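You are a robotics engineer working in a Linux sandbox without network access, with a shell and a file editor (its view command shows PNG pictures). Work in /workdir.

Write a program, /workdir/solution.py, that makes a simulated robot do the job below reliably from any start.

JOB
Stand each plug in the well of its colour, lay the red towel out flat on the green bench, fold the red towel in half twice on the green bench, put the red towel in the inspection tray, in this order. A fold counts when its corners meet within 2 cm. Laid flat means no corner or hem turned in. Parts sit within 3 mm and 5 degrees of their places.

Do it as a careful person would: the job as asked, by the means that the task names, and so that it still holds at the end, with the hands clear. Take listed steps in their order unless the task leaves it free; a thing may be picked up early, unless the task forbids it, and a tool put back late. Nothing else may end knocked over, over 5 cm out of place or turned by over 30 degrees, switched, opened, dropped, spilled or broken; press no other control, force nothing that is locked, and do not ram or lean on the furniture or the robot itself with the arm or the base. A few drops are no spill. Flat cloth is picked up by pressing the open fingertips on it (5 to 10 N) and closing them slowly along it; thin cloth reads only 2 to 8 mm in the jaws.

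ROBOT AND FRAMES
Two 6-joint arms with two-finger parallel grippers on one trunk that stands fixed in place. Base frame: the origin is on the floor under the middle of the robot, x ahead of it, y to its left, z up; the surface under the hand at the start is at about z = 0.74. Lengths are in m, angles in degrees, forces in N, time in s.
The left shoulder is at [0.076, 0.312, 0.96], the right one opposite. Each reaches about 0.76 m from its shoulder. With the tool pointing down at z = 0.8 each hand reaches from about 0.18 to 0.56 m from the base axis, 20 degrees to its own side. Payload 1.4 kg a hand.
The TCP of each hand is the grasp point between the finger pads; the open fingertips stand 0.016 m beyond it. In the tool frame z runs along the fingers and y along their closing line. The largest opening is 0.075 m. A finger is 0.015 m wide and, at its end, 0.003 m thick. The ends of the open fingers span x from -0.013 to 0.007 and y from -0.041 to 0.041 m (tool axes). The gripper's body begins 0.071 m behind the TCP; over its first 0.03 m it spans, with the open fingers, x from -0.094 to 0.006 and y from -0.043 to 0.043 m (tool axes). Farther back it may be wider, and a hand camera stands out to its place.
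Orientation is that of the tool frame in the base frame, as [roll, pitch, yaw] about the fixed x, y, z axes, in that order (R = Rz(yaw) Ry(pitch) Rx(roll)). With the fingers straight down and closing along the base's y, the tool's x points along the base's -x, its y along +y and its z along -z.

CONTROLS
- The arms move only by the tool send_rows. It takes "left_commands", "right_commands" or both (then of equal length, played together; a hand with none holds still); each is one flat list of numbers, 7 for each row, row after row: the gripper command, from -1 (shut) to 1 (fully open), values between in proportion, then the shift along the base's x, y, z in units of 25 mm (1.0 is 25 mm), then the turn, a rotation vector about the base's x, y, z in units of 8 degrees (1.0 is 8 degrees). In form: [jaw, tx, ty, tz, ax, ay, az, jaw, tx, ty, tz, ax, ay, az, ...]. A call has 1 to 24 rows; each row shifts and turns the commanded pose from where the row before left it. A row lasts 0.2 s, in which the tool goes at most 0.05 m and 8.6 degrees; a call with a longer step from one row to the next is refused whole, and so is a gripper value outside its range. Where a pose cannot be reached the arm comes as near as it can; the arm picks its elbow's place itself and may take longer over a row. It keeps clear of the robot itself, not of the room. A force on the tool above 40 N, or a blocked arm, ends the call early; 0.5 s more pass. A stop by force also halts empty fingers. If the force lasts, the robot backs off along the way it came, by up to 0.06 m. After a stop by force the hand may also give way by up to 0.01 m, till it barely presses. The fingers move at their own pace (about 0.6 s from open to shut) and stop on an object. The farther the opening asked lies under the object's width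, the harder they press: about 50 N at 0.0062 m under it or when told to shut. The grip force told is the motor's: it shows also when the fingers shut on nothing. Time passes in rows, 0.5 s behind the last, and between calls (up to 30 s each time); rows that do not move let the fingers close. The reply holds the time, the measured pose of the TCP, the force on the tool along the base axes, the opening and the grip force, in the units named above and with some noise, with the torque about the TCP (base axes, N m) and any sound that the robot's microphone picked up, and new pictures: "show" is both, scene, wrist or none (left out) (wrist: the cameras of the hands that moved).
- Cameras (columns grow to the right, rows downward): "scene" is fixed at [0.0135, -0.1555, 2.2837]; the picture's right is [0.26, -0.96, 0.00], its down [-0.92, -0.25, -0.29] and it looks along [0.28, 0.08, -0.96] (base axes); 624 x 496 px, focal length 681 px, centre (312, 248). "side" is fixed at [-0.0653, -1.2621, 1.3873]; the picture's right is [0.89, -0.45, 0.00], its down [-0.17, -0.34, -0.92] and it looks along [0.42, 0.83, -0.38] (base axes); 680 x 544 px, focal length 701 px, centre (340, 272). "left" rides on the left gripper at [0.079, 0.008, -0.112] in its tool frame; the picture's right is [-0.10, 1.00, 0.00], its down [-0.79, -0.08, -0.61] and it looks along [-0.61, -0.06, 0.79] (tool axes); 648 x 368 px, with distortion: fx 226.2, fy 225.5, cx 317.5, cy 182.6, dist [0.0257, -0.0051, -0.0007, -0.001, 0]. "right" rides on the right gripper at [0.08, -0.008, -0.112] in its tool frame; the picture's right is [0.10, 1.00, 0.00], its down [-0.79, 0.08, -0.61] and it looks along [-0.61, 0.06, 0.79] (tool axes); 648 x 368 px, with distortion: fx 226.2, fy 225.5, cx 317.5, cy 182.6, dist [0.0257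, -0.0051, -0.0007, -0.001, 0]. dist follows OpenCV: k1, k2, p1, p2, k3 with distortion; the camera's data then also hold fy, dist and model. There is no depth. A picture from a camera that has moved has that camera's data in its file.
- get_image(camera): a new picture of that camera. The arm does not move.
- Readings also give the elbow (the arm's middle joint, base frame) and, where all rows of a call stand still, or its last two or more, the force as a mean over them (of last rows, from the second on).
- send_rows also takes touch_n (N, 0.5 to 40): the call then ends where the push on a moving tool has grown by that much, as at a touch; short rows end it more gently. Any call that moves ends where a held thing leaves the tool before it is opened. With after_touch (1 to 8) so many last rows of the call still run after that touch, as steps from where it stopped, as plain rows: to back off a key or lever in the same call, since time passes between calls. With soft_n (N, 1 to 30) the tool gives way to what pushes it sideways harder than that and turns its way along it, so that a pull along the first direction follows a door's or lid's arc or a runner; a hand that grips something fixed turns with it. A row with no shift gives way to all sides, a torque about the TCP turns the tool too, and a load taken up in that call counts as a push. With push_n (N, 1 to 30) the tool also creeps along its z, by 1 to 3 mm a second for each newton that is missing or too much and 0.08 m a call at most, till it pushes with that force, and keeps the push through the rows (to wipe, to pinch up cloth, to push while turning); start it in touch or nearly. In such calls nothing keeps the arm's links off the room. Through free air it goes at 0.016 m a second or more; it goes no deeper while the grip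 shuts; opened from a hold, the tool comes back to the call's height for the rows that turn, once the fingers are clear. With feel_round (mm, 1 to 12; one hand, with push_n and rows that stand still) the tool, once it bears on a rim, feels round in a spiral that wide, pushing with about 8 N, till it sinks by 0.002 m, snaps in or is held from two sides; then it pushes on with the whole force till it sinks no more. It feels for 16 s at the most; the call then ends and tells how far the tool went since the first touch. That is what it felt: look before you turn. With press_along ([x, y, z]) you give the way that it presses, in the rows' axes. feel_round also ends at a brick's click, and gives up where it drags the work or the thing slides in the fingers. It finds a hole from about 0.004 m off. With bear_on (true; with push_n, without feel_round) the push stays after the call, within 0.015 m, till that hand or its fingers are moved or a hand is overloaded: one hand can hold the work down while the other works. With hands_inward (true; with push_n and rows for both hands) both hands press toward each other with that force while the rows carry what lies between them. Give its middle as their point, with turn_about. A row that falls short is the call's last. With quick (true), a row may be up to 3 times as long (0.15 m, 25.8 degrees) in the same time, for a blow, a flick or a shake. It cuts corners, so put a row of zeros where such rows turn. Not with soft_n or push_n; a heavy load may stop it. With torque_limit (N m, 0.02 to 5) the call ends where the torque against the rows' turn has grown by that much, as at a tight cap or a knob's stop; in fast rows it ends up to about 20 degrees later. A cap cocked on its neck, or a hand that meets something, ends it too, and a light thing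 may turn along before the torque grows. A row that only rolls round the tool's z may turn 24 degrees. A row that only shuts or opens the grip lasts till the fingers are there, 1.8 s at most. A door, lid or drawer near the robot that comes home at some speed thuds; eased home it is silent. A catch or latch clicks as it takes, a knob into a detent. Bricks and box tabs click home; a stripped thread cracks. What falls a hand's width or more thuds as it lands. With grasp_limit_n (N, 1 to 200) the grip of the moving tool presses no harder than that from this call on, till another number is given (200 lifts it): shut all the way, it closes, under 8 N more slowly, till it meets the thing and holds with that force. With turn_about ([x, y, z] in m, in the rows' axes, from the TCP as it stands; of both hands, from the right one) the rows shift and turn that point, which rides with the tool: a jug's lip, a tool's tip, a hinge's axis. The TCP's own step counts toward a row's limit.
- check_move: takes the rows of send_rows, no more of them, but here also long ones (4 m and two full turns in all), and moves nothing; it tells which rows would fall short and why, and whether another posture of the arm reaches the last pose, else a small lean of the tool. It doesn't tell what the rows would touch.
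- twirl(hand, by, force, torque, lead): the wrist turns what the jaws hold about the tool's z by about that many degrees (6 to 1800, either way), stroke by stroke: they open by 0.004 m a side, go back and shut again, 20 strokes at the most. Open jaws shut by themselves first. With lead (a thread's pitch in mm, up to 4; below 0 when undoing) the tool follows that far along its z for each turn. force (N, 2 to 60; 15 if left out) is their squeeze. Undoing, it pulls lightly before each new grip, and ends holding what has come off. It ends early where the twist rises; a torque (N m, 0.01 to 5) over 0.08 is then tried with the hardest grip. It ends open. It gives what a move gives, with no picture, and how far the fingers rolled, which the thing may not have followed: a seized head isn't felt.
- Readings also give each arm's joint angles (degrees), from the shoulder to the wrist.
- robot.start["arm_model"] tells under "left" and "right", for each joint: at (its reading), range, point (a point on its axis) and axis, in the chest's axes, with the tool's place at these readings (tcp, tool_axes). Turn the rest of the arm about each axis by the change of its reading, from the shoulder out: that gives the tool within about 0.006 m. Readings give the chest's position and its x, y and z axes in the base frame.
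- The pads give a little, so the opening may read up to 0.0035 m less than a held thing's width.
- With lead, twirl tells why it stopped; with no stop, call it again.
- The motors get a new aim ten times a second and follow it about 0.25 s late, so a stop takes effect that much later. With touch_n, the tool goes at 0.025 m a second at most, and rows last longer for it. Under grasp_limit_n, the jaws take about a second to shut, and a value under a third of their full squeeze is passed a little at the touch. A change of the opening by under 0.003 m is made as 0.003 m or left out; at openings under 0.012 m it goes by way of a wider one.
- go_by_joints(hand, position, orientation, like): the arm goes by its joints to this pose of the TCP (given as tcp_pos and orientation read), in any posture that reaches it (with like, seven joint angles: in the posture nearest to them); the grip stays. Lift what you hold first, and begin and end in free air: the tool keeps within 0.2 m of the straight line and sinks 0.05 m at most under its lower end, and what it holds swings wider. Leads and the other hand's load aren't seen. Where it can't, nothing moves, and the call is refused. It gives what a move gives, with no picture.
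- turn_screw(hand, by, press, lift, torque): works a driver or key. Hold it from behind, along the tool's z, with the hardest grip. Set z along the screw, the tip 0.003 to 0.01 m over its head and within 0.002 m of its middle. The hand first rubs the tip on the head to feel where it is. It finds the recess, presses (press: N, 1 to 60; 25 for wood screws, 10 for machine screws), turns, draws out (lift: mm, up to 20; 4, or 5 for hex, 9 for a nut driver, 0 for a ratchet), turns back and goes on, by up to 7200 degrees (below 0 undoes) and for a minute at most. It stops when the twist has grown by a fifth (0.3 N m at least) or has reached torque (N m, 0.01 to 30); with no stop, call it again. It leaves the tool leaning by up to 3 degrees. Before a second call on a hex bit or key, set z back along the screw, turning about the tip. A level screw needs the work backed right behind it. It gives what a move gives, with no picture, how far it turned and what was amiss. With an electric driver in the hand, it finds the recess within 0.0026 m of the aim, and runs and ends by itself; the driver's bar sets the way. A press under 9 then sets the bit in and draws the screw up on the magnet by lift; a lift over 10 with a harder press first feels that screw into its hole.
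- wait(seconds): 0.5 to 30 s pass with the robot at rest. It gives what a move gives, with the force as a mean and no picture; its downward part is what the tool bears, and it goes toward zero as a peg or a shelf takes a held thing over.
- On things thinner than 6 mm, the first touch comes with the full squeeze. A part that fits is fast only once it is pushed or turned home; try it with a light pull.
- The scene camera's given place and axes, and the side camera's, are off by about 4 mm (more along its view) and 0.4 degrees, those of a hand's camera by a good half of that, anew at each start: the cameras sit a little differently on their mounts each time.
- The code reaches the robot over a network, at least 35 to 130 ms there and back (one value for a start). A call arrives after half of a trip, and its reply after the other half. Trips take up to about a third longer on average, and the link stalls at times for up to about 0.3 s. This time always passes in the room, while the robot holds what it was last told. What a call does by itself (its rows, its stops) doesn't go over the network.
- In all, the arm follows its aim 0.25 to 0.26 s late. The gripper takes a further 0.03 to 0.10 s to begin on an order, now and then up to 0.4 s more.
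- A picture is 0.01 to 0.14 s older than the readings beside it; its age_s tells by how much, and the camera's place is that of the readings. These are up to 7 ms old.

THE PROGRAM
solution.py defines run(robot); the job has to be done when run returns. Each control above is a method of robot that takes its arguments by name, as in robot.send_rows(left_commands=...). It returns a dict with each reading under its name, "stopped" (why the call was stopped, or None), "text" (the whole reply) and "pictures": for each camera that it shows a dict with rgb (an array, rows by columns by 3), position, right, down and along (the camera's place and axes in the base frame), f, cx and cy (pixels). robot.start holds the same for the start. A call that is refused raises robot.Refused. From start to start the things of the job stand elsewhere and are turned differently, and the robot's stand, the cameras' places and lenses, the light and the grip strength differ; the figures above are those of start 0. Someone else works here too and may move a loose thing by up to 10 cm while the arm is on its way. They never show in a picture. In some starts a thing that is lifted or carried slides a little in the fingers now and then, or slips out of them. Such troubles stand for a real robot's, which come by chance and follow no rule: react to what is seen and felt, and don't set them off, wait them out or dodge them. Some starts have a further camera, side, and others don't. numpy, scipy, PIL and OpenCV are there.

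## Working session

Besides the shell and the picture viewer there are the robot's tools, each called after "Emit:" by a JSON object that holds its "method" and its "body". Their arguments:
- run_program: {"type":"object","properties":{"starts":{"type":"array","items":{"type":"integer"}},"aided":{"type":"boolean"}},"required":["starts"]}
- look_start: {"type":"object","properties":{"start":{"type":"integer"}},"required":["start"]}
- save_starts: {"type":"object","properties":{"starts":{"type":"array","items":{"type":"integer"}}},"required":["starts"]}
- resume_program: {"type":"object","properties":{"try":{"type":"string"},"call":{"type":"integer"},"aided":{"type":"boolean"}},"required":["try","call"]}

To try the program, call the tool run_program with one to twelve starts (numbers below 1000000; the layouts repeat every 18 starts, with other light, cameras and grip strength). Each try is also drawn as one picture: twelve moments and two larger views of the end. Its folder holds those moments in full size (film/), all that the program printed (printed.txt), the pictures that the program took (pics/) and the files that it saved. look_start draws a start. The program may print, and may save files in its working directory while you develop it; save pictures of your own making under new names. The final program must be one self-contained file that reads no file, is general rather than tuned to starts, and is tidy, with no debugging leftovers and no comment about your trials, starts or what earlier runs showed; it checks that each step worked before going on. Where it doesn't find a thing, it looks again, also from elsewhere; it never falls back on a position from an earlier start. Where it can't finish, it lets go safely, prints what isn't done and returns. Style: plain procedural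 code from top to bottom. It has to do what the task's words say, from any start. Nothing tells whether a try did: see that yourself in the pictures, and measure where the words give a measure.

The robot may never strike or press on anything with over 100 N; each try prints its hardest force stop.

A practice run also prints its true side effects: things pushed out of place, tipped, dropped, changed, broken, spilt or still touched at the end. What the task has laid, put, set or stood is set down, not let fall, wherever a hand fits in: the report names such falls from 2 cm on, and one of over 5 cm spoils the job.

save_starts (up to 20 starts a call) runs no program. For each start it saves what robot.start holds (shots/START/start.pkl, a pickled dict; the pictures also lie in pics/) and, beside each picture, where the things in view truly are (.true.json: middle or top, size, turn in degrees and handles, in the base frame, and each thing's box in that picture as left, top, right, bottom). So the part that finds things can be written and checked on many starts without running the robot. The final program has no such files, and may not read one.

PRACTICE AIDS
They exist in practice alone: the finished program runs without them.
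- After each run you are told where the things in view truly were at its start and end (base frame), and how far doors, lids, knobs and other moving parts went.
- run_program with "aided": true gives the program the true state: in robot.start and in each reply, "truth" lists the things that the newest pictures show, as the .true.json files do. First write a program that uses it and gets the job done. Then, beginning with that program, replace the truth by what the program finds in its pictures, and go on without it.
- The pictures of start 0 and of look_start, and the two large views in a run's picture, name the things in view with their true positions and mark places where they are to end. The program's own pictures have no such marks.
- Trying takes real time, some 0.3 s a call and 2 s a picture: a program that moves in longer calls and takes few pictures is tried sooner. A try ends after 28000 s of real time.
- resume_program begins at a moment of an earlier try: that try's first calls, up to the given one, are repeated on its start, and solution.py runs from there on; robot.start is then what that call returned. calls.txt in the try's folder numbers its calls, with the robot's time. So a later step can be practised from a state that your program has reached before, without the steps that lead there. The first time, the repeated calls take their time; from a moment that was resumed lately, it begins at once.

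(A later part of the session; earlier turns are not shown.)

Emit:
{"method": "run_program", "body": {"starts": [18,20,76,59,60,79,80,63,28,49,86,71], "aided": true}}

```text
start 18: the program ran to its end; ended at 635 s after 338 calls; force stops 0; side effects: kt white on the floor; kt orange on the floor; kt green on the floor; kt blue on the floor; kt yellow is still touched; kt yellow was dropped, not set down; picture: runs/118_start18/film.png
truly, at the start (base frame, m): white setting plug middle [0.318, 0.309, 0.768], turned -30.0 degrees; yellow setting plug middle [0.687, 0.296, 0.768], turned -27.0 degrees; orange setting plug middle [0.59, 0.327, 0.768], turned -151.0 degrees; green setting plug middle [0.267, 0.227, 0.768], turned 3.0 degrees; blue setting plug middle [0.408, 0.246, 0.768], turned -118.0 degrees; black setting plug middle [0.359, 0.365, 0.768], turned 67.0 degrees; red towel middle [0.366, 0.099, 0.758], its own corners [[0.391, 0.105, 0.741], [0.464, 0.022, 0.759], [0.309, 0.124, 0.751], [0.295, 0.215, 0.741]], 23% lying open; green bench top [0.548, -0.03, 0.74], turned -90.0 degrees; inspection tray top [0.447, -0.32, 0.744], turned -90.0 degrees; inspection tray middle [0.408, -0.32, 0.752], turned -90.0 degrees; inspection leaflet middle [0.744, -0.063, 0.873], turned -84.0 degrees
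truly, at the end (base frame, m): yellow setting plug middle [0.12, 0.408, 0.866], turned 145.0 degrees; black setting plug middle [0.293, 0.299, 0.768], turned 85.0 degrees; red towel middle [0.405, 0.007, 0.742], its own corners [[0.583, -0.073, 0.748], [0.232, -0.07, 0.745], [0.224, -0.069, 0.744], [0.579, -0.074, 0.741]], 49% lying open; green bench top [0.548, -0.03, 0.74], turned -90.0 degrees; inspection tray top [0.447, -0.32, 0.744], turned -90.0 degrees; inspection tray middle [0.408, -0.32, 0.752], turned -90.0 degrees
The towel is not as it should be; starting again from flat.
Traceback (most recent call last):
  File "solution.py", line 2708, in run
    try: _run(robot)
         ~~~~^^^^^^^
  File "solution.py", line 2594, in run
    do_towel(job)
    ~~~~~~~~^^^^^
  File "solution.py", line 2571, in do_towel
    flatten(job)
    ~~~~~~~^^^^^
  File "solution.py", line 2286, in flatten
    lay_by_ends(job, towel, top_first=job.free_side.any() or drags % 3 == 0)
    ~~~~~~~~~~~^^^^^^^^^^^^^^^^^^^^^^^^^^^^^^^^^^^^^^^^^^^^^^^^^^^^^^^^^^^^^
  File "solution.py", line 2083, in lay_by_ends
    plan = take_corner(job, hold, top_first) and drag_out(job, hold)
           ~~~~~~~~~~~^^^^^^^^^^^^^^^^^^^^^^
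  File "solution.py", line 1651, in take_corner
    tries = [(0.019, 0.030, 0.0)] * top_first + [(farther, 0.030 + farther / 2, 0.04) for farther in (0.0, 0.003, 0.008, 0.015)]
            ~~~~~~~~~~~~~~~~~~~~~~^~~~~~~~~~~
TypeError: can't multiply sequence by non-int of type 'numpy.bool'

start 20: the program ran to its end; ended at 556 s after 313 calls; force stops 0; side effects: kt yellow on the floor; kt orange on the floor; kt green on the floor; kt blue on the floor; kt black on the floor; kt yellow was dropped, not set down; picture: runs/118_start20/film.png
truly, at the start (base frame, m): white setting plug middle [0.621, 0.112, 0.768], turned 6.0 degrees; yellow setting plug middle [0.265, 0.163, 0.768], turned -144.0 degrees; orange setting plug middle [0.527, 0.217, 0.768], turned 103.0 degrees; green setting plug middle [0.441, 0.154, 0.768], turned -73.0 degrees; blue setting plug middle [0.661, 0.29, 0.768], turned -126.0 degrees; black setting plug middle [0.409, 0.214, 0.768], turned -71.0 degrees; red towel middle [0.349, 0.006, 0.758], its own corners [[0.382, 0.002, 0.741], [0.411, -0.108, 0.752], [0.309, 0.059, 0.741], [0.335, 0.137, 0.741]], 24% lying open; green bench top [0.548, -0.13, 0.74], turned -90.0 degrees; inspection tray top [0.447, -0.42, 0.744], turned -90.0 degrees; inspection tray middle [0.408, -0.42, 0.752], turned -90.0 degrees; inspection leaflet middle [0.704, -0.142, 0.873], turned -92.0 degrees
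truly, at the end (base frame, m): white setting plug middle [0.615, 0.135, 0.748], turned 16.0 degrees; yellow setting plug middle [0.25, 0.884, 0.009], turned -114.0 degrees; orange setting plug middle [0.09, 0.559, 0.011], turned -145.0 degrees; black setting plug middle [0.141, 0.623, 0.016], turned 119.0 degrees; red towel middle [0.442, -0.416, 0.748], its own corners [[0.519, -0.322, 0.75], [0.523, -0.325, 0.75], [0.527, -0.343, 0.756], [0.517, -0.322, 0.752]], 26% lying open; green bench top [0.548, -0.13, 0.74], turned -90.0 degrees; inspection tray top [0.447, -0.42, 0.744], turned -90.0 degrees; inspection tray middle [0.408, -0.42, 0.752], turned -90.0 degrees
The job is done.

start 76: the program ran to its end; ended at 668 s after 400 calls; force stops 0; side effects: kt yellow on the floor; kt orange on the floor; kt green on the floor; kt blue on the floor; kt white is still touched; kt black is still touched; picture: runs/118_start76/film.png
truly, at the start (base frame, m): white setting plug middle [0.525, 0.079, 0.768], turned 179.0 degrees; yellow setting plug middle [0.493, 0.199, 0.768], turned 60.0 degrees; orange setting plug middle [0.728, 0.174, 0.768], turned 74.0 degrees; green setting plug middle [0.587, 0.031, 0.768], turned -170.0 degrees; blue setting plug middle [0.695, 0.104, 0.768], turned -94.0 degrees; black setting plug middle [0.344, 0.108, 0.768], turned -169.0 degrees; red towel middle [0.451, -0.1, 0.758], its own corners [[0.479, -0.095, 0.741], [0.57, -0.155, 0.751], [0.362, -0.089, 0.741], [0.358, 0.009, 0.741]], 26% lying open; green bench top [0.598, -0.18, 0.74], turned -90.0 degrees; inspection tray top [0.497, -0.47, 0.744], turned -90.0 degrees; inspection tray middle [0.458, -0.47, 0.752], turned -90.0 degrees
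truly, at the end (base frame, m): orange setting plug middle [0.384, 1.38, 0.011], turned 53.0 degrees; green setting plug middle [0.21, 0.435, 0.012], turned 31.0 degrees; red towel middle [0.419, -0.004, 0.742], its own corners [[0.608, -0.158, 0.742], [0.58, 0.136, 0.75], [0.237, 0.148, 0.76], [0.258, -0.192, 0.741]], 92% lying open; green bench top [0.598, -0.18, 0.74], turned -90.0 degrees; inspection tray top [0.497, -0.47, 0.744], turned -90.0 degrees; inspection tray middle [0.458, -0.47, 0.752], turned -90.0 degrees; inspection leaflet middle [0.793, -0.258, 0.873], turned -99.0 degrees
call cap

start 59: the program ran to its end; ended at 548 s after 311 calls; force stops 0; side effects: kt white on the floor; kt yellow on the floor; kt green on the floor; kt blue on the floor; kt orange is still touched; kt blue was dropped, not set down; picture: runs/118_start59/film.png
truly, at the start (base frame, m): white setting plug middle [0.359, 0.187, 0.768], turned -33.0 degrees; yellow setting plug middle [0.316, 0.2, 0.768], turned -112.0 degrees; orange setting plug middle [0.542, 0.149, 0.768], turned 27.0 degrees; green setting plug middle [0.463, 0.13, 0.768], turned -95.0 degrees; blue setting plug middle [0.477, 0.247, 0.768], turned -91.0 degrees; black setting plug middle [0.356, 0.131, 0.768], turned -125.0 degrees; red towel middle [0.462, -0.087, 0.76], its own corners [[0.484, -0.096, 0.741], [0.523, -0.2, 0.755], [0.392, -0.033, 0.741], [0.467, 0.024, 0.741]], 21% lying open; green bench top [0.598, -0.18, 0.74], turned -90.0 degrees; inspection tray top [0.497, -0.47, 0.744], turned -90.0 degrees; inspection tray middle [0.458, -0.47, 0.752], turned -90.0 degrees
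truly, at the end (base frame, m): white setting plug middle [0.261, 0.348, 0.008], turned -122.0 degrees; yellow setting plug middle [0.237, 0.894, 0.009], turned -22.0 degrees; orange setting plug middle [0.087, 0.411, 0.884], turned 133.0 degrees; black setting plug middle [0.499, 0.158, 0.756], turned 7.0 degrees; red towel middle [0.496, -0.184, 0.744], its own corners [[0.581, -0.1, 0.742], [0.585, -0.109, 0.741], [0.578, -0.1, 0.753], [0.578, -0.098, 0.748]], 27% lying open; green bench top [0.598, -0.18, 0.74], turned -90.0 degrees; inspection tray top [0.497, -0.47, 0.744], turned -90.0 degrees
Starting again with the towel: the hands cannot take the towel where it lies
Traceback (most recent call last):
  File "solution.py", line 2708, in run
    try: _run(robot)
         ~~~~^^^^^^^
  File "solution.py", line 2594, in run
    do_towel(job)
    ~~~~~~~~^^^^^
  File "solution.py", line 2571, in do_towel
    flatten(job)
    ~~~~~~~^^^^^
  File "solution.py", line 2286, in flatten
    lay_by_ends(job, towel, top_first=job.free_side.any() or drags % 3 == 0)
    ~~~~~~~~~~~^^^^^^^^^^^^^^^^^^^^^^^^^^^^^^^^^^^^^^^^^^^^^^^^^^^^^^^^^^^^^
  File "solution.py", line 2083, in lay_by_ends
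    plan = take_corner(job, hold, top_first) and drag_out(job, hold)
           ~~~~~~~~~~~^^^^^^^^^^^^^^^^^^^^^^
  File "solution.py", line 1651, in take_corner
    tries = [(0.019, 0.030, 0.0)] * top_first + [(farther, 0.030 + farther / 2, 0.04) for farther in (0.0, 0.003, 0.008, 0.015)]
            ~~~~~~~~~~~~~~~~~~~~~~^~~~~~~~~~~
TypeError: can't multiply sequence by non-int of type 'numpy.bool'

start 60: the program ran to its end; ended at 541 s after 296 calls; force stops 0; side effects: kt white on the floor; kt yellow on the floor; kt orange on the floor; kt green on the floor; kt blue on the floor; kt black on the floor; picture: runs/118_start60/film.png
truly, at the start (base frame, m): white setting plug middle [0.675, 0.289, 0.768], turned 142.0 degrees; yellow setting plug middle [0.436, 0.335, 0.768], turned -81.0 degrees; orange setting plug middle [0.41, 0.2, 0.768], turned 144.0 degrees; green setting plug middle [0.507, 0.178, 0.768], turned -54.0 degrees; blue setting plug middle [0.511, 0.255, 0.768], turned 129.0 degrees; black setting plug middle [0.321, 0.242, 0.768], turned -107.0 degrees; red towel middle [0.301, 0.063, 0.758], its own corners [[0.324, 0.057, 0.741], [0.392, -0.026, 0.754], [0.227, 0.094, 0.744], [0.22, 0.182, 0.744]], 23% lying open; green bench top [0.498, -0.08, 0.74], turned -90.0 degrees; inspection tray top [0.397, -0.37, 0.744], turned -90.0 degrees; inspection tray middle [0.358, -0.37, 0.752], turned -90.0 degrees; inspection leaflet middle [0.692, -0.061, 0.873], turned -81.0 degrees
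truly, at the end (base frame, m): white setting plug middle [0.454, 0.681, 0.008], turned 7.0 degrees; orange setting plug middle [0.08, 1.138, 0.011], turned 45.0 degrees; green setting plug middle [0.136, 1.072, 0.028], turned -82.0 degrees; blue setting plug middle [0.106, 0.359, 0.013], turned -171.0 degrees; black setting plug middle [0.113, 1.043, 0.014], turned -79.0 degrees; red towel middle [0.362, -0.009, 0.746], its own corners [[0.453, -0.092, 0.745], [0.433, -0.094, 0.746], [0.441, -0.086, 0.743], [0.432, -0.109, 0.754]], 27% lying open; green bench top [0.498, -0.08, 0.74], turned -90.0 degrees; inspection tray top [0.397, -0.37, 0.744], turned -90.0 degrees; inspection tray middle [0.358, -0.37, 0.752], turned -90.0 degrees
The towel is not as it should be; starting again from flat.
Traceback (most recent call last):
  File "solution.py", line 2708, in run
    try: _run(robot)
         ~~~~^^^^^^^
  File "solution.py", line 2594, in run
    do_towel(job)
    ~~~~~~~~^^^^^
  File "solution.py", line 2571, in do_towel
    flatten(job)
    ~~~~~~~^^^^^
  File "solution.py", line 2286, in flatten
    lay_by_ends(job, towel, top_first=job.free_side.any() or drags % 3 == 0)
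    ~~~~~~~~~~~^^^^^^^^^^^^^^^^^^^^^^^^^^^^^^^^^^^^^^^^^^^^^^^^^^^^^^^^^^^^^
  File "solution.py", line 2083, in lay_by_ends
    plan = take_corner(job, hold, top_first) and drag_out(job, hold)
           ~~~~~~~~~~~^^^^^^^^^^^^^^^^^^^^^^
  File "solution.py", line 1651, in take_corner
    tries = [(0.019, 0.030, 0.0)] * top_first + [(farther, 0.030 + farther / 2, 0.04) for farther in (0.0, 0.003, 0.008, 0.015)]
            ~~~~~~~~~~~~~~~~~~~~~~^~~~~~~~~~~
TypeError: can't multiply sequence by non-int of type 'numpy.bool'

start 79: the program ran to its end; ended at 522 s after 299 calls; force stops 0; side effects: kt white on the floor; kt yellow on the floor; kt orange on the floor; kt green on the floor; kt black on the floor; kt blue is still touched; picture: runs/118_start79/film.png
truly, at the start (base frame, m): white setting plug middle [0.707, 0.467, 0.768], turned -52.0 degrees; yellow setting plug middle [0.333, 0.413, 0.768], turned 90.0 degrees; orange setting plug middle [0.522, 0.375, 0.768], turned -20.0 degrees; green setting plug middle [0.414, 0.453, 0.768], turned 10.0 degrees; blue setting plug middle [0.6, 0.386, 0.768], turned -123.0 degrees; black setting plug middle [0.306, 0.336, 0.768], turned 174.0 degrees; red towel middle [0.467, 0.256, 0.761], its own corners [[0.489, 0.259, 0.741], [0.561, 0.174, 0.757], [0.412, 0.286, 0.757], [0.397, 0.374, 0.741]], 21% lying open; green bench top [0.598, 0.12, 0.74], turned -90.0 degrees; inspection tray top [0.497, -0.17, 0.744], turned -90.0 degrees; inspection tray middle [0.458, -0.17, 0.752], turned -90.0 degrees
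truly, at the end (base frame, m): white setting plug middle [0.379, 1.231, 0.008], turned 150.0 degrees; orange setting plug middle [-0.014, 0.38, 0.011], turned 162.0 degrees; green setting plug middle [0.227, 1.463, 0.028], turned -27.0 degrees; black setting plug middle [0.055, 0.779, 0.013], turned 33.0 degrees; red towel middle [0.448, 0.116, 0.749], its own corners [[0.597, 0.05, 0.741], [0.303, 0.063, 0.75], [0.304, 0.045, 0.757], [0.601, 0.05, 0.741]], 36% lying open; green bench top [0.598, 0.12, 0.74], turned -90.0 degrees; inspection tray top [0.497, -0.17, 0.744], turned -90.0 degrees
The towel is not as it should be; starting again from flat.
Traceback (most recent call last):
  File "solution.py", line 2708, in run
    try: _run(robot)
         ~~~~^^^^^^^
  File "solution.py", line 2594, in run
    do_towel(job)
    ~~~~~~~~^^^^^
  File "solution.py", line 2571, in do_towel
    flatten(job)
    ~~~~~~~^^^^^
  File "solution.py", line 2286, in flatten
    lay_by_ends(job, towel, top_first=job.free_side.any() or drags % 3 == 0)
    ~~~~~~~~~~~^^^^^^^^^^^^^^^^^^^^^^^^^^^^^^^^^^^^^^^^^^^^^^^^^^^^^^^^^^^^^
  File "solution.py", line 2083, in lay_by_ends
    plan = take_corner(job, hold, top_first) and drag_out(job, hold)
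           ~~~~~~~~~~~^^^^^^^^^^^^^^^^^^^^^^
  File "solution.py", line 1651, in take_corner
    tries = [(0.019, 0.030, 0.0)] * top_first + [(farther, 0.030 + farther / 2, 0.04) for farther in (0.0, 0.003, 0.008, 0.015)]
            ~~~~~~~~~~~~~~~~~~~~~~^~~~~~~~~~~
TypeError: can't multiply sequence by non-int of type 'numpy.bool'

start 80: the program ran to its end; ended at 612 s after 322 calls; force stops 0; side effects: kt white on the floor; kt yellow on the floor; kt orange on the floor; kt green on the floor; kt black on the floor; kt blue is still touched; picture: runs/118_start80/film.png
truly, at the start (base frame, m): white setting plug middle [0.403, 0.33, 0.768], turned 75.0 degrees; yellow setting plug middle [0.625, 0.302, 0.768], turned 171.0 degrees; orange setting plug middle [0.577, 0.373, 0.768], turned 108.0 degrees; green setting plug middle [0.695, 0.293, 0.768], turned -113.0 degrees; blue setting plug middle [0.55, 0.084, 0.768], turned 148.0 degrees; black setting plug middle [0.281, 0.305, 0.768], turned -84.0 degrees; red towel middle [0.456, 0.0, 0.759], its own corners [[0.483, 0.005, 0.741], [0.57, -0.045, 0.752], [0.392, -0.01, 0.741], [0.355, 0.081, 0.741]], 22% lying open; green bench top [0.598, -0.08, 0.74], turned -90.0 degrees; inspection tray top [0.497, -0.37, 0.744], turned -90.0 degrees; inspection tray middle [0.458, -0.37, 0.752], turned -90.0 degrees
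truly, at the end (base frame, m): white setting plug middle [0.068, 0.988, 0.008], turned -82.0 degrees; yellow setting plug middle [0.008, 0.323, 0.009], turned -161.0 degrees; blue setting plug middle [0.034, 0.426, 0.868], turned -80.0 degrees; black setting plug middle [0.094, 0.683, 0.014], turned -1.0 degrees; red towel middle [0.386, -0.018, 0.744], its own corners [[0.464, -0.105, 0.743], [0.464, -0.111, 0.741], [0.453, -0.114, 0.741], [0.465, -0.107, 0.749]], 26% lying open; green bench top [0.598, -0.08, 0.74], turned -90.0 degrees; inspection tray top [0.497, -0.37, 0.744], turned -90.0 degrees; inspection tray middle [0.458, -0.37, 0.752], turned -90.0 degrees
The towel is not as it should be; starting again from flat.
Traceback (most recent call last):
  File "solution.py", line 2708, in run
    try: _run(robot)
         ~~~~^^^^^^^
  File "solution.py", line 2594, in run
    do_towel(job)
    ~~~~~~~~^^^^^
  File "solution.py", line 2571, in do_towel
    flatten(job)
    ~~~~~~~^^^^^
  File "solution.py", line 2286, in flatten
    lay_by_ends(job, towel, top_first=job.free_side.any() or drags % 3 == 0)
    ~~~~~~~~~~~^^^^^^^^^^^^^^^^^^^^^^^^^^^^^^^^^^^^^^^^^^^^^^^^^^^^^^^^^^^^^
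  File "solution.py", line 2083, in lay_by_ends
    plan = take_corner(job, hold, top_first) and drag_out(job, hold)
           ~~~~~~~~~~~^^^^^^^^^^^^^^^^^^^^^^
  File "solution.py", line 1651, in take_corner
    tries = [(0.019, 0.030, 0.0)] * top_first + [(farther, 0.030 + farther / 2, 0.04) for farther in (0.0, 0.003, 0.008, 0.015)]
            ~~~~~~~~~~~~~~~~~~~~~~^~~~~~~~~~~
TypeError: can't multiply sequence by non-int of type 'numpy.bool'

start 63: the program ran to its end; ended at 564 s after 312 calls; force stops 0; side effects: kt white on the floor; kt orange on the floor; kt green on the floor; kt blue on the floor; kt black on the floor; kt yellow is still touched; picture: runs/118_start63/film.png
truly, at the start (base frame, m): white setting plug middle [0.594, 0.304, 0.768], turned -74.0 degrees; yellow setting plug middle [0.523, 0.215, 0.768], turned 48.0 degrees; orange setting plug middle [0.318, 0.245, 0.768], turned 145.0 degrees; green setting plug middle [0.429, 0.241, 0.768], turned -25.0 degrees; blue setting plug middle [0.576, 0.196, 0.768], turned 146.0 degrees; black setting plug middle [0.38, 0.467, 0.768], turned -142.0 degrees; red towel middle [0.446, 0.096, 0.758], its own corners [[0.476, 0.098, 0.741], [0.557, 0.024, 0.756], [0.403, 0.113, 0.741], [0.408, 0.211, 0.741]], 27% lying open; green bench top [0.598, 0.02, 0.74], turned -90.0 degrees; inspection tray top [0.497, -0.27, 0.744], turned -90.0 degrees; inspection tray middle [0.458, -0.27, 0.752], turned -90.0 degrees
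truly, at the end (base frame, m): yellow setting plug middle [0.122, 0.371, 0.866], turned 0.0 degrees; orange setting plug middle [0.128, 0.69, 0.011], turned 16.0 degrees; green setting plug middle [0.074, 0.847, 0.012], turned -136.0 degrees; blue setting plug middle [-0.407, 0.575, 0.013], turned 21.0 degrees; red towel middle [0.497, -0.265, 0.749], its own corners [[0.564, -0.171, 0.754], [0.569, -0.17, 0.747], [0.572, -0.167, 0.745], [0.569, -0.194, 0.759]], 25% lying open; green bench top [0.598, 0.02, 0.74], turned -90.0 degrees; inspection tray top [0.497, -0.27, 0.744], turned -90.0 degrees; inspection tray middle [0.458, -0.27, 0.752], turned -90.0 degrees
The job is done.

start 28: the program ran to its end; ended at 572 s after 314 calls; force stops 0; side effects: kt yellow on the floor; kt orange on the floor; kt green on the floor; kt blue on the floor; kt black on the floor; kt white is still touched; picture: runs/118_start28/film.png
truly, at the start (base frame, m): white setting plug middle [0.574, 0.347, 0.768], turned -68.0 degrees; yellow setting plug middle [0.419, 0.424, 0.768], turned 82.0 degrees; orange setting plug middle [0.477, 0.212, 0.768], turned 174.0 degrees; green setting plug middle [0.651, 0.379, 0.768], turned 84.0 degrees; blue setting plug middle [0.293, 0.341, 0.768], turned -39.0 degrees; black setting plug middle [0.426, 0.375, 0.768], turned -24.0 degrees; red towel middle [0.476, 0.158, 0.761], its own corners [[0.506, 0.166, 0.741], [0.58, 0.09, 0.756], [0.402, 0.168, 0.741], [0.382, 0.271, 0.742]], 24% lying open; green bench top [0.598, 0.02, 0.74], turned -90.0 degrees; inspection tray top [0.497, -0.27, 0.744], turned -90.0 degrees; inspection tray middle [0.458, -0.27, 0.752], turned -90.0 degrees
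truly, at the end (base frame, m): white setting plug middle [0.133, 0.379, 0.864], turned 59.0 degrees; yellow setting plug middle [0.586, 1.151, 0.01], turned 102.0 degrees; orange setting plug middle [0.284, 0.52, 0.011], turned 72.0 degrees; green setting plug middle [0.35, 0.532, 0.012], turned 48.0 degrees; blue setting plug middle [0.083, 0.787, 0.015], turned 163.0 degrees; black setting plug middle [0.035, 0.44, 0.014], turned 12.0 degrees; red towel middle [0.46, 0.083, 0.743], its own corners [[0.628, -0.002, 0.747], [0.282, 0.025, 0.753], [0.286, 0.014, 0.762], [0.636, -0.001, 0.751]], 49% lying open; green bench top [0.598, 0.02, 0.74], turned -90.0 degrees; inspection tray top [0.497, -0.27, 0.744], turned -90.0 degrees; inspection tray middle [0.458, -0.27, 0.752], turned -90.0 degrees
The towel is not as it should be; starting again from flat.
Traceback (most recent call last):
  File "solution.py", line 2708, in run
    try: _run(robot)
         ~~~~^^^^^^^
  File "solution.py", line 2594, in run
    do_towel(job)
    ~~~~~~~~^^^^^
  File "solution.py", line 2571, in do_towel
    flatten(job)
    ~~~~~~~^^^^^
  File "solution.py", line 2286, in flatten
    lay_by_ends(job, towel, top_first=job.free_side.any() or drags % 3 == 0)
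    ~~~~~~~~~~~^^^^^^^^^^^^^^^^^^^^^^^^^^^^^^^^^^^^^^^^^^^^^^^^^^^^^^^^^^^^^
  File "solution.py", line 2083, in lay_by_ends
    plan = take_corner(job, hold, top_first) and drag_out(job, hold)
           ~~~~~~~~~~~^^^^^^^^^^^^^^^^^^^^^^
  File "solution.py", line 1651, in take_corner
    tries = [(0.019, 0.030, 0.0)] * top_first + [(farther, 0.030 + farther / 2, 0.04) for farther in (0.0, 0.003, 0.008, 0.015)]
            ~~~~~~~~~~~~~~~~~~~~~~^~~~~~~~~~~
TypeError: can't multiply sequence by non-int of type 'numpy.bool'

start 49: the program ran to its end; ended at 601 s after 343 calls; force stops 0; side effects: kt white on the floor; kt yellow on the floor; kt orange on the floor; kt green on the floor; kt blue on the floor; kt black on the floor; picture: runs/118_start49/film.png
truly, at the start (base frame, m): white setting plug middle [0.705, 0.332, 0.768], turned -172.0 degrees; yellow setting plug middle [0.364, 0.211, 0.768], turned 100.0 degrees; orange setting plug middle [0.442, 0.265, 0.768], turned 32.0 degrees; green setting plug middle [0.302, 0.299, 0.768], turned -173.0 degrees; blue setting plug middle [0.515, 0.287, 0.768], turned 118.0 degrees; black setting plug middle [0.45, 0.349, 0.768], turned 36.0 degrees; red towel middle [0.35, 0.074, 0.758], its own corners [[0.375, 0.084, 0.741], [0.457, 0.005, 0.758], [0.271, 0.073, 0.741], [0.223, 0.165, 0.741]], 25% lying open; green bench top [0.548, -0.03, 0.74], turned -90.0 degrees; inspection tray top [0.447, -0.32, 0.744], turned -90.0 degrees; inspection tray middle [0.408, -0.32, 0.752], turned -90.0 degrees
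truly, at the end (base frame, m): orange setting plug middle [0.111, 0.923, 0.011], turned 176.0 degrees; black setting plug middle [0.336, 0.906, 0.016], turned -4.0 degrees; red towel middle [0.438, -0.315, 0.749], its own corners [[0.498, -0.217, 0.758], [0.499, -0.227, 0.756], [0.511, -0.216, 0.745], [0.503, -0.21, 0.745]], 25% lying open; green bench top [0.548, -0.03, 0.74], turned -90.0 degrees; inspection tray top [0.447, -0.32, 0.744], turned -90.0 degrees; inspection tray middle [0.408, -0.32, 0.752], turned -90.0 degrees
The job is done.

start 86: the program ran to its end; ended at 683 s after 390 calls; force stops 0; side effects: kt white on the floor; kt yellow on the floor; kt blue on the floor; kt black on the floor; kt orange is still touched; kt green is still touched; picture: runs/118_start86/film.png
truly, at the start (base frame, m): white setting plug middle [0.573, 0.45, 0.768], turned -61.0 degrees; yellow setting plug middle [0.393, 0.391, 0.768], turned 35.0 degrees; orange setting plug middle [0.748, 0.447, 0.768], turned -49.0 degrees; green setting plug middle [0.485, 0.511, 0.768], turned 53.0 degrees; blue setting plug middle [0.414, 0.507, 0.768], turned -133.0 degrees; black setting plug middle [0.387, 0.579, 0.768], turned -151.0 degrees; red towel middle [0.317, 0.253, 0.76], its own corners [[0.342, 0.247, 0.741], [0.431, 0.2, 0.761], [0.242, 0.265, 0.741], [0.265, 0.336, 0.741]], 23% lying open; green bench top [0.548, 0.17, 0.74], turned -90.0 degrees; inspection tray top [0.447, -0.12, 0.744], turned -90.0 degrees; inspection tray middle [0.408, -0.12, 0.752], turned -90.0 degrees
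truly, at the end (base frame, m): white setting plug middle [0.029, 0.646, 0.008], turned -53.0 degrees; yellow setting plug middle [0.331, 1.18, 0.009], turned 85.0 degrees; orange setting plug middle [0.145, 0.401, 0.867], turned -179.0 degrees; green setting plug middle [0.106, 0.379, 0.868], turned -133.0 degrees; red towel middle [0.399, 0.225, 0.743], its own corners [[0.468, 0.041, 0.743], [0.481, 0.397, 0.741], [0.48, 0.407, 0.741], [0.482, 0.052, 0.741]], 50% lying open; green bench top [0.548, 0.17, 0.74], turned -90.0 degrees; inspection tray top [0.447, -0.12, 0.744], turned -90.0 degrees
Starting again with the towel: it slipped out of the right hand
Starting again with the towel: it slipped out of the left hand
The towel is not as it should be; starting again from flat.
Traceback (most recent call last):
  File "solution.py", line 2708, in run
    try: _run(robot)
         ~~~~^^^^^^^
  File "solution.py", line 2594, in run
    do_towel(job)
    ~~~~~~~~^^^^^
  File "solution.py", line 2571, in do_towel
    flatten(job)
    ~~~~~~~^^^^^
  File "solution.py", line 2286, in flatten
    lay_by_ends(job, towel, top_first=job.free_side.any() or drags % 3 == 0)
    ~~~~~~~~~~~^^^^^^^^^^^^^^^^^^^^^^^^^^^^^^^^^^^^^^^^^^^^^^^^^^^^^^^^^^^^^
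  File "solution.py", line 2083, in lay_by_ends
    plan = take_corner(job, hold, top_first) and drag_out(job, hold)
           ~~~~~~~~~~~^^^^^^^^^^^^^^^^^^^^^^
  File "solution.py", line 1651, in take_corner
    tries = [(0.019, 0.030, 0.0)] * top_first + [(farther, 0.030 + farther / 2, 0.04) for farther in (0.0, 0.003, 0.008, 0.015)]
            ~~~~~~~~~~~~~~~~~~~~~~^~~~~~~~~~~
TypeError: can't multiply sequence by non-int of type 'numpy.bool'

start 71: the program ran to its end; ended at 652 s after 369 calls; force stops 0; side effects: kt white on the floor; kt yellow on the floor; kt orange on the floor; kt green on the floor; kt black on the floor; kt blue is still touched; picture: runs/118_start71/film.png
truly, at the start (base frame, m): white setting plug middle [0.469, 0.254, 0.768], turned -156.0 degrees; yellow setting plug middle [0.366, 0.202, 0.768], turned -69.0 degrees; orange setting plug middle [0.634, 0.201, 0.768], turned 170.0 degrees; green setting plug middle [0.484, 0.191, 0.768], turned -59.0 degrees; blue setting plug middle [0.682, 0.169, 0.768], turned -165.0 degrees; black setting plug middle [0.388, 0.126, 0.768], turned 45.0 degrees; red towel middle [0.426, -0.045, 0.761], its own corners [[0.448, -0.043, 0.741], [0.511, -0.125, 0.76], [0.376, -0.023, 0.741], [0.352, 0.061, 0.747]], 20% lying open; green bench top [0.648, -0.13, 0.74], turned -90.0 degrees; inspection tray top [0.547, -0.42, 0.744], turned -90.0 degrees; inspection tray middle [0.508, -0.42, 0.752], turned -90.0 degrees
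truly, at the end (base frame, m): orange setting plug middle [0.074, 1.037, 0.011], turned 126.0 degrees; green setting plug middle [-0.124, 0.337, 0.012], turned 148.0 degrees; blue setting plug middle [0.148, 0.396, 0.867], turned -89.0 degrees; black setting plug middle [-0.021, 0.755, 0.016], turned -3.0 degrees; red towel middle [0.509, 0.003, 0.752], its own corners [[0.679, 0.001, 0.747], [0.378, -0.09, 0.745], [0.37, -0.087, 0.741], [0.674, -0.005, 0.741]], 31% lying open; green bench top [0.648, -0.13, 0.74], turned -90.0 degrees; inspection tray top [0.547, -0.42, 0.744], turned -90.0 degrees; inspection tray middle [0.508, -0.42, 0.752], turned -90.0 degrees
The towel is not as it should be; starting again from flat.
Traceback (most recent call last):
  File "solution.py", line 2708, in run
    try: _run(robot)
         ~~~~^^^^^^^
  File "solution.py", line 2594, in run
    do_towel(job)
    ~~~~~~~~^^^^^
  File "solution.py", line 2571, in do_towel
    flatten(job)
    ~~~~~~~^^^^^
  File "solution.py", line 2286, in flatten
    lay_by_ends(job, towel, top_first=job.free_side.any() or drags % 3 == 0)
    ~~~~~~~~~~~^^^^^^^^^^^^^^^^^^^^^^^^^^^^^^^^^^^^^^^^^^^^^^^^^^^^^^^^^^^^^
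  File "solution.py", line 2083, in lay_by_ends
    plan = take_corner(job, hold, top_first) and drag_out(job, hold)
           ~~~~~~~~~~~^^^^^^^^^^^^^^^^^^^^^^
  File "solution.py", line 1651, in take_corner
    tries = [(0.019, 0.030, 0.0)] * top_first + [(farther, 0.030 + farther / 2, 0.04) for farther in (0.0, 0.003, 0.008, 0.015)]
            ~~~~~~~~~~~~~~~~~~~~~~^~~~~~~~~~~
TypeError: can't multiply sequence by non-int of type 'numpy.bool'
```

```bash
cd /workdir; wc -l src/*.py; cat src/76_fold.py
```

```text
    80 src/00_head.py
   136 src/10_geometry.py
   102 src/20_arm.py
   207 src/30_views.py
   225 src/40_motion.py
   199 src/50_calibrate.py
   181 src/55_handles.py
   121 src/60_plugs.py
   295 src/62_plug_moves.py
   220 src/70_cloth_moves.py
   153 src/72_outline.py
   193 src/74_spread.py
   181 src/75_slide.py
   257 src/76_fold.py
    50 src/90_run.py
  2600 total


# ---------------------------------------------------------------- folding the towel and putting it away

PLEAT_OPENING, PLEAT_INSET, PLEAT_SQUEEZE = 0.0425, 0.014, 25
ONE_LAYER, TWO_LAYERS, ALL_LAYERS = (0.0012, 0.02), (0.0027, 0.0060), (0.0028, 0.03)
EDGE_OPENING = 0.056

# The arch that the hems of the half towel make when its closed edge is lifted and drawn toward them.
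ARCH_LIFT, ARCH_PULL = 0.09, 0.02
ARCH_OPENING, ARCH_INSET, ARCH_RETREAT, ARCH_HOVER = 0.052, 0.022, 0.013, 0.012
ARCH_SLOPE, ARCH_DEEPER = np.radians(22), 0.016


def pleat_holds(job, around, hand, point, closing, opening, dip=0.0, leans=(0, 12, 22, 30, 38, 46, 54)):
    """Ways to pinch up a pleat across a line through a point, with all leans that will do."""
    spot = Record(point=point, closing=heading(closing), opening=opening, cost=0.0, deeper=0.0)
    holds = [hold for lean in leans for hold in pinch_holds(job, around, hand, [spot], [lean])]
    return [Record(**{**vars(hold), "axes": dipped(hold.axes, closing, dip)}) for hold in holds]


def arch_holds(job, around, hand, point, closing, inward):
    """Ways to shut on the arch of two hems. Each tells where the hand does that, and stands for the hold that
    it amounts to once the sloping crest of the arch is level again."""
    clamps = pleat_holds(job, around, hand, point + ARCH_RETREAT * inward + ARCH_HOVER * EZ, closing, ARCH_OPENING, leans=(34, 40, 46, 52))
    return [Record(**{**vars(hold), "clamp": hold_pose(hold), "point": point, "axes": rotation(np.cross(EZ, inward) * ARCH_SLOPE) @ hold.axes,
                      "deeper": ARCH_DEEPER, "cost": hold.cost - 25 * hold.axes[2, 2] - 15})
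            for hold in clamps if hold.axes[:, 2] @ inward > 0]


def hold_pose(hold):
    return ground_place(hold.point, hold.axes), hold.axes


def hold_tip(hold):
    return hold_pose(hold)[0] + TIP * hold.axes[:, 2]


def carry_keys(holds, way, stops, tilt, slack):
    """Keys that lift a pleat to the first stop's height, turn it square to a way, and lead its middle through the stops.
    The fingers tilt to point back along the way. Two hands leave some slack between them, and one may hold deeper."""
    turned, tilted = rotation(EZ * wrapped(2 * (heading(way) - holds[0].closing)) / 2), rotation(np.cross(EZ, way) * tilt)
    tips = [hold_tip(hold) for hold in holds]
    middle, keys = np.mean(tips, 0), {}
    for hold, point in zip(holds, tips):
        aside = at_height(point - middle - slack / 2 * unit(point - middle), 0.0)
        points = [stop + turned @ aside - hold.deeper * tilted[:, 2] for stop in stops]
        keys[hold.hand] = [(at_height(middle + aside, height - hold.deeper), hold.axes) for height in (0.04, stops[0][2])]
        keys[hold.hand] += [(at_height(point, max(point[2], stops[-1][2])), tilted @ turned @ hold.axes) for point in points]
    return keys


def best_carry(job, choices, way, stops, tilt, slack=0.0):
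    """The best plan to lead a pleat through stops, from choices of holds for one hand or for both; or None."""
    plans = []
    for holds in choices:
        keys = carry_keys(holds, way, stops, tilt, slack)
        strain = sum(ramp(reach(job, hand, point - TIP * axes[:, 2], axes), 6, -30) for hand in keys for point, axes in keys[hand][1::2])
        balls = [arm_balls(job, hold.hand, motor_joints(job, hold.hand, *hold_pose(hold)), hold.opening) for hold in holds]
        gap = arm_gap(*balls) if len(balls) == 2 else 1.0
        if gap > 0.008:
            plans.append(Record(cost=sum(hold.cost for hold in holds) + 6 * strain + 4 * ramp(gap, 0.025, 0.008),
                                holds=holds, way=way, keys=keys, starts={hold.hand: hold_pose(hold) for hold in holds}))
    for plan in sorted(plans, key=lambda plan: plan.cost)[:40]:
        plan.paths = tip_paths(job, plan.keys, plan.starts)
        if plan.paths:
            return plan
    return None


def take_pleats(job, poses, widths, squeeze=PLEAT_SQUEEZE, creep=np.zeros(3)):
    """Pinch up pleats at these poses. True if the jaws read between two widths; else a pleat lacks a layer or has jammed,
    and they are smoothed out again."""
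    creeps, opening = dict.fromkeys(poses, creep), job.arms[next(iter(poses))].opening
    press(job, poses, FIRM_PUSH)
    rub(job, creeps, 0.0, squeeze)
    side_shot(job, True); towel_truth(job, "pleat")  #DEV
    if all(widths[0] < job.reply[hand + "_grip_width"] < widths[1] for hand in poses):
        return True
    rub(job, creeps, opening)
    return False


def carry(job, plan):
    """Lift the pleats that the hands hold and lead them along a plan's paths, as far apart as they were taken.
    They rest before they go down."""
    hands, line = list(plan.paths), hold_tip(plan.holds[0]) - hold_tip(plan.holds[-1])
    wider = (length(tip(job, hands[0]) - tip(job, hands[-1])) - length(line)) * unit(at_height(line, 0.0))
    heights = np.array([place[2] + TIP * axes[2, 2] for place, axes in plan.paths[hands[0]]])
    first = np.argmax(heights > tip(job, hands[0])[2])
    tops = np.flatnonzero((heights[:-1] > heights.max() - 0.002) & (np.diff(heights) < -0.002)) + 1
    for part, rest in zip(map(slice, [first, *tops], [*tops, None]), [5] * len(tops) + [1]):
        pursue(job, {hand: [(place + side * wider, axes) for place, axes in plan.paths[hand][part]] for hand, side in zip(hands, (0.5, -0.5))},
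               speed=0.08, rest=rest)
        [state(job, hand, "  carried", tip(job, hand), np.degrees(np.arcsin(pose(job, hand)[1][:, 2] @ plan.way))) for hand in hands]  #DEV
        side_shot(job, True); towel_truth(job, "carried")  #DEV


def release(job, hands, way, opening=0.016, back=0.02):
    """Open the jaws on a pleat that was laid down along a way, and draw the fingers off it."""
    set_jaws(job, hands, opening, rows=2)
    ends = {hand: pose(job, hand) for hand in hands}
    move(job, {hand: [(place + back * way + up * EZ, axes) for up in (0.6 * back, 0.07)] for hand, (place, axes) in ends.items()}, speed=0.06)


def fold_sides(towel, folds):
    """The two sides whose middles the next fold joins, the left one first."""
    sides = sides_of(towel)
    first = 1 if folds == 0 or sides[1].span + sides[3].span > sides[0].span + sides[2].span else 0
    return sorted(sides[first::2], key=lambda side: side.inward[1])


def plan_fold(job, towel, folds):
    """Both hands lift the towel by the line of the fold, so that it hangs in half, and lay it down toward the robot."""
    around, (left, right) = surroundings(job), fold_sides(towel, folds)
    ahead = unit(np.cross(left.tip - right.tip, EZ))
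    shift = (-0.001 if folds else 0.002) * ahead
    lefts = pleat_holds(job, around, "left", left.tip + PLEAT_INSET * left.inward + shift, ahead, PLEAT_OPENING)
    if folds:
        rights = arch_holds(job, around, "right", right.tip + ARCH_INSET * right.inward + shift, ahead, np.cross(EZ, ahead))
    else:
        rights = pleat_holds(job, around, "right", right.tip + PLEAT_INSET * right.inward + shift, ahead, PLEAT_OPENING)
    choices, (far, near) = list(itertools.product(lefts, rights)), lay_lane(job, TOWEL_SIDE / 2 ** folds)
    end = np.array([max(between_arms(job)[0] + 0.255, -0.29), near[1], 0.0])
    depth, run = (TOWEL_SIDE - PLEAT_OPENING) / 2 + 0.006, min(far[0] - end[0], 0.32)
    ways = ([at_height(end + to_go * EX, height) for to_go, height in
             ((run - less, depth + 0.03), (run - less, depth + 0.001), (0.135, depth - 0.018), (0.035, 0.022), (0.0, 0.012))] for less in (0.0, 0.04, 0.08))
    plan = next(filter(None, (best_carry(job, choices, -EX, stops, np.radians(46), 0.0035) for stops in ways)), None)
    note("FOLD", folds, plan and (plan.cost, [(h.point, round(np.degrees(wrapped(h.yaw))), round(np.degrees(np.arccos(min(1, -h.axes[2, 2]))))) for h in plan.holds]))  #DEV
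    return plan


def plan_half_turn(job, towel):
    """Plan to turn the half towel so that its long sides lie to the left and the right, with the hems at the right."""
    ends = fold_sides(towel, 0)
    points = {hand: end.tip + 0.06 * end.inward for hand, end in zip(HANDS, ends)}
    square, middle = wrapped(np.pi / 2 - heading(ends[0].tip - ends[1].tip)), (ends[0].tip + ends[1].tip) / 2
    wide = towel_home(job) + 0.008 * EX
    narrow = np.array([wide[0], lay_lane(job, TOWEL_SIDE / 2)[1][1], 0.0])
    plans = (plan_slide(job, points, middle, [(wide, square - np.pi / 4), (home, square - turn)])
             for turn in np.radians([92, 86, 80, 72, 60]) for home in (narrow, wide))
    return next(filter(None, plans), None)


def tray_way(job):
    """The middle of the tray, and the way from the towel's part of the bench into it."""
    return in_rack(job.rack, [TRAY_AHEAD, 0.0, 0.0]), rotation(EZ * job.rack[2]) @ -EY


def plan_quarter_turn(job, towel):
    """Plan for one hand to bring the folded towel beside the tray, with its last fold facing the tray."""
    middle, way = tray_way(job)
    stop = middle - (TRAY_HALF + 0.16) * way, wrapped(heading(-way) - heading(sides_of(towel)[0].inward))
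    plans = (plan_slide(job, {hand: towel.middle}, towel.middle, [stop]) for hand in HANDS)
    return min(filter(None, plans), key=lambda plan: plan.cost, default=None)


def plan_tray(job, towel):
    """One hand takes the edge that faces the tray, and draws the towel in over the rim."""
    side, (middle, way) = sides_of(towel)[1], tray_way(job)
    end = middle + ((towel.middle - side.tip) @ side.inward - 0.026) * way
    stops = [at_height(end - back * way, z) for back, z in ((0.22, 0.08), (0.10, 0.08), (0.03, 0.045), (0.0, 0.028), (0.0, 0.018))]
    around, point = surroundings(job), side.tip + PLEAT_INSET * side.inward
    choices = [[hold] for hand in HANDS for hold in pleat_holds(job, around, hand, point, side.inward, EDGE_OPENING, 0.08)]
    return best_carry(job, choices, way, stops, np.radians(30))


def is_in_tray(job, towel):
    local = (towel.outline - tray_way(job)[0]) @ rotation(EZ * job.rack[2])
    return np.abs(local).max() < TRAY_HALF + 0.004


def begin(job, towel, plan):
    """Bring the hands above the holds of a plan. Returns the poses to press at; None if the towel has moved."""
    if plan is None:
        raise Trouble("the hands cannot take the towel where it lies")
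    return approach(job, towel, plan.starts, plan.holds[0].opening)


def fold_once(job, towel):
    plan = plan_fold(job, towel, 0)
    poses = begin(job, towel, plan)
    if not (poses and take_pleats(job, poses, ONE_LAYER)):
        return False
    carry(job, plan)
    release(job, HANDS, plan.way)
    return True


def turn_half(job, towel):
    return slide(job, towel, plan_half_turn(job, towel))


def fold_again(job, towel):
    """Pressed on the hems, the fingers would gather the top layer alone. So the left hand first lifts the closed edge,
    which makes both layers arch, and the right hand shuts on that arch just above the bench."""
    plan = plan_fold(job, towel, 1)
    poses = begin(job, towel, plan)
    if not (poses and take_pleats(job, {"left": poses["left"]}, TWO_LAYERS)):
        return False
    (left, left_axes), (right, right_axes) = poses["left"], plan.holds[1].clamp
    right, across = right + poses["right"][0] - plan.starts["right"][0], unit(plan.holds[1].point - plan.holds[0].point)
    for more in (0.0, 0.006, 0.012):
        job.arms["right"].opening, place = ARCH_OPENING + more, right - more * across - more / 2 * EZ
        move(job, {"left": [(left + (ARCH_LIFT + more) * EZ + ARCH_PULL * across, left_axes)],
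                   "right": [(right + 0.07 * EZ + 0.03 * across, right_axes)]}, speed=0.06, rest=1)
        move(job, {"right": [(place, right_axes)]}, speed=0.06, rest=1)
        settle(job, "right", place, right_axes)
        state(job, "right", "hover", tip(job, "right"), np.degrees(np.arccos(-right_axes[2, 2]))); DEV.wrist and (job.robot.get_image(camera="right"), towel_truth(job, "hover"))  #DEV
        set_jaws(job, "right", 0.0, rows=8, grasp_limit_n=PLEAT_SQUEEZE)
        state(job, "right", "pinched", tip(job, "right")); DEV.wrist and (job.robot.get_image(camera="right"), towel_truth(job, "pleat"))  #DEV
        if TWO_LAYERS[0] < job.reply["right_grip_width"] < TWO_LAYERS[1]:
            carry(job, plan)
            release(job, HANDS, plan.way, back=0.03)
            return True
        set_jaws(job, "right", ARCH_OPENING, rows=3)
    move(job, {"left": [(left + 0.01 * EZ, left_axes)], "right": [(right + 0.07 * EZ + 0.03 * across, right_axes)]}, speed=0.06)
    return False


def turn_quarter(job, towel):
    return slide(job, towel, plan_quarter_turn(job, towel))


def draw_into_tray(job, towel):
    plan = plan_tray(job, towel)
    poses = begin(job, towel, plan)
    if not (poses and take_pleats(job, poses, ALL_LAYERS, FULL_SQUEEZE, creep=0.5 * direction(plan.holds[0].closing))):
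        return False
    carry(job, plan)
    release(job, list(poses), plan.way, 0.034, 0.035)
    return True


def fold_and_put_away(job, allowance):
    """From flat, go through the steps for as long as the towel keeps the shape that it should have. True if it ends in the tray.
    The side on which its free corners lie is kept, in case it has to be opened again."""
    for folds, step, free in ((0, fold_once, -0.8), (1, turn_half, -0.8), (1, fold_again, -0.8), (2, turn_quarter, 0.8), (2, draw_into_tray, 0.8)):
        if step.__name__ in DEV.skip: continue  #DEV
        for _ in range(4):
            towel = find_towel(job)
            checkpoint(job, step.__name__)  #DEV
            if DEV.force and folds == 2 and not has_shape(towel, folds, 1) and about_right(towel, folds): note("FORCED"); allowance = 10  #DEV
            if folds and not has_shape(towel, folds, allowance + (step is draw_into_tray)):
                return False
            job.free_side = direction(free)
            done = step(job, towel)
            let_go(job)
            if done:
                break
        else:
            return False
    towel = find_towel(job)
    checkpoint(job, "end")  #DEV
    note("IN TRAY", is_in_tray(job, towel), (towel.middle - in_rack(job.rack, [TRAY_AHEAD, 0.0, 0.0])) * 1000)  #DEV
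    has_shape(towel, 2, 1)  #DEV
    return is_in_tray(job, towel) and fills_rectangle(towel) and towel.area > 0.8 * TOWEL_SIDE ** 2 / 4
```

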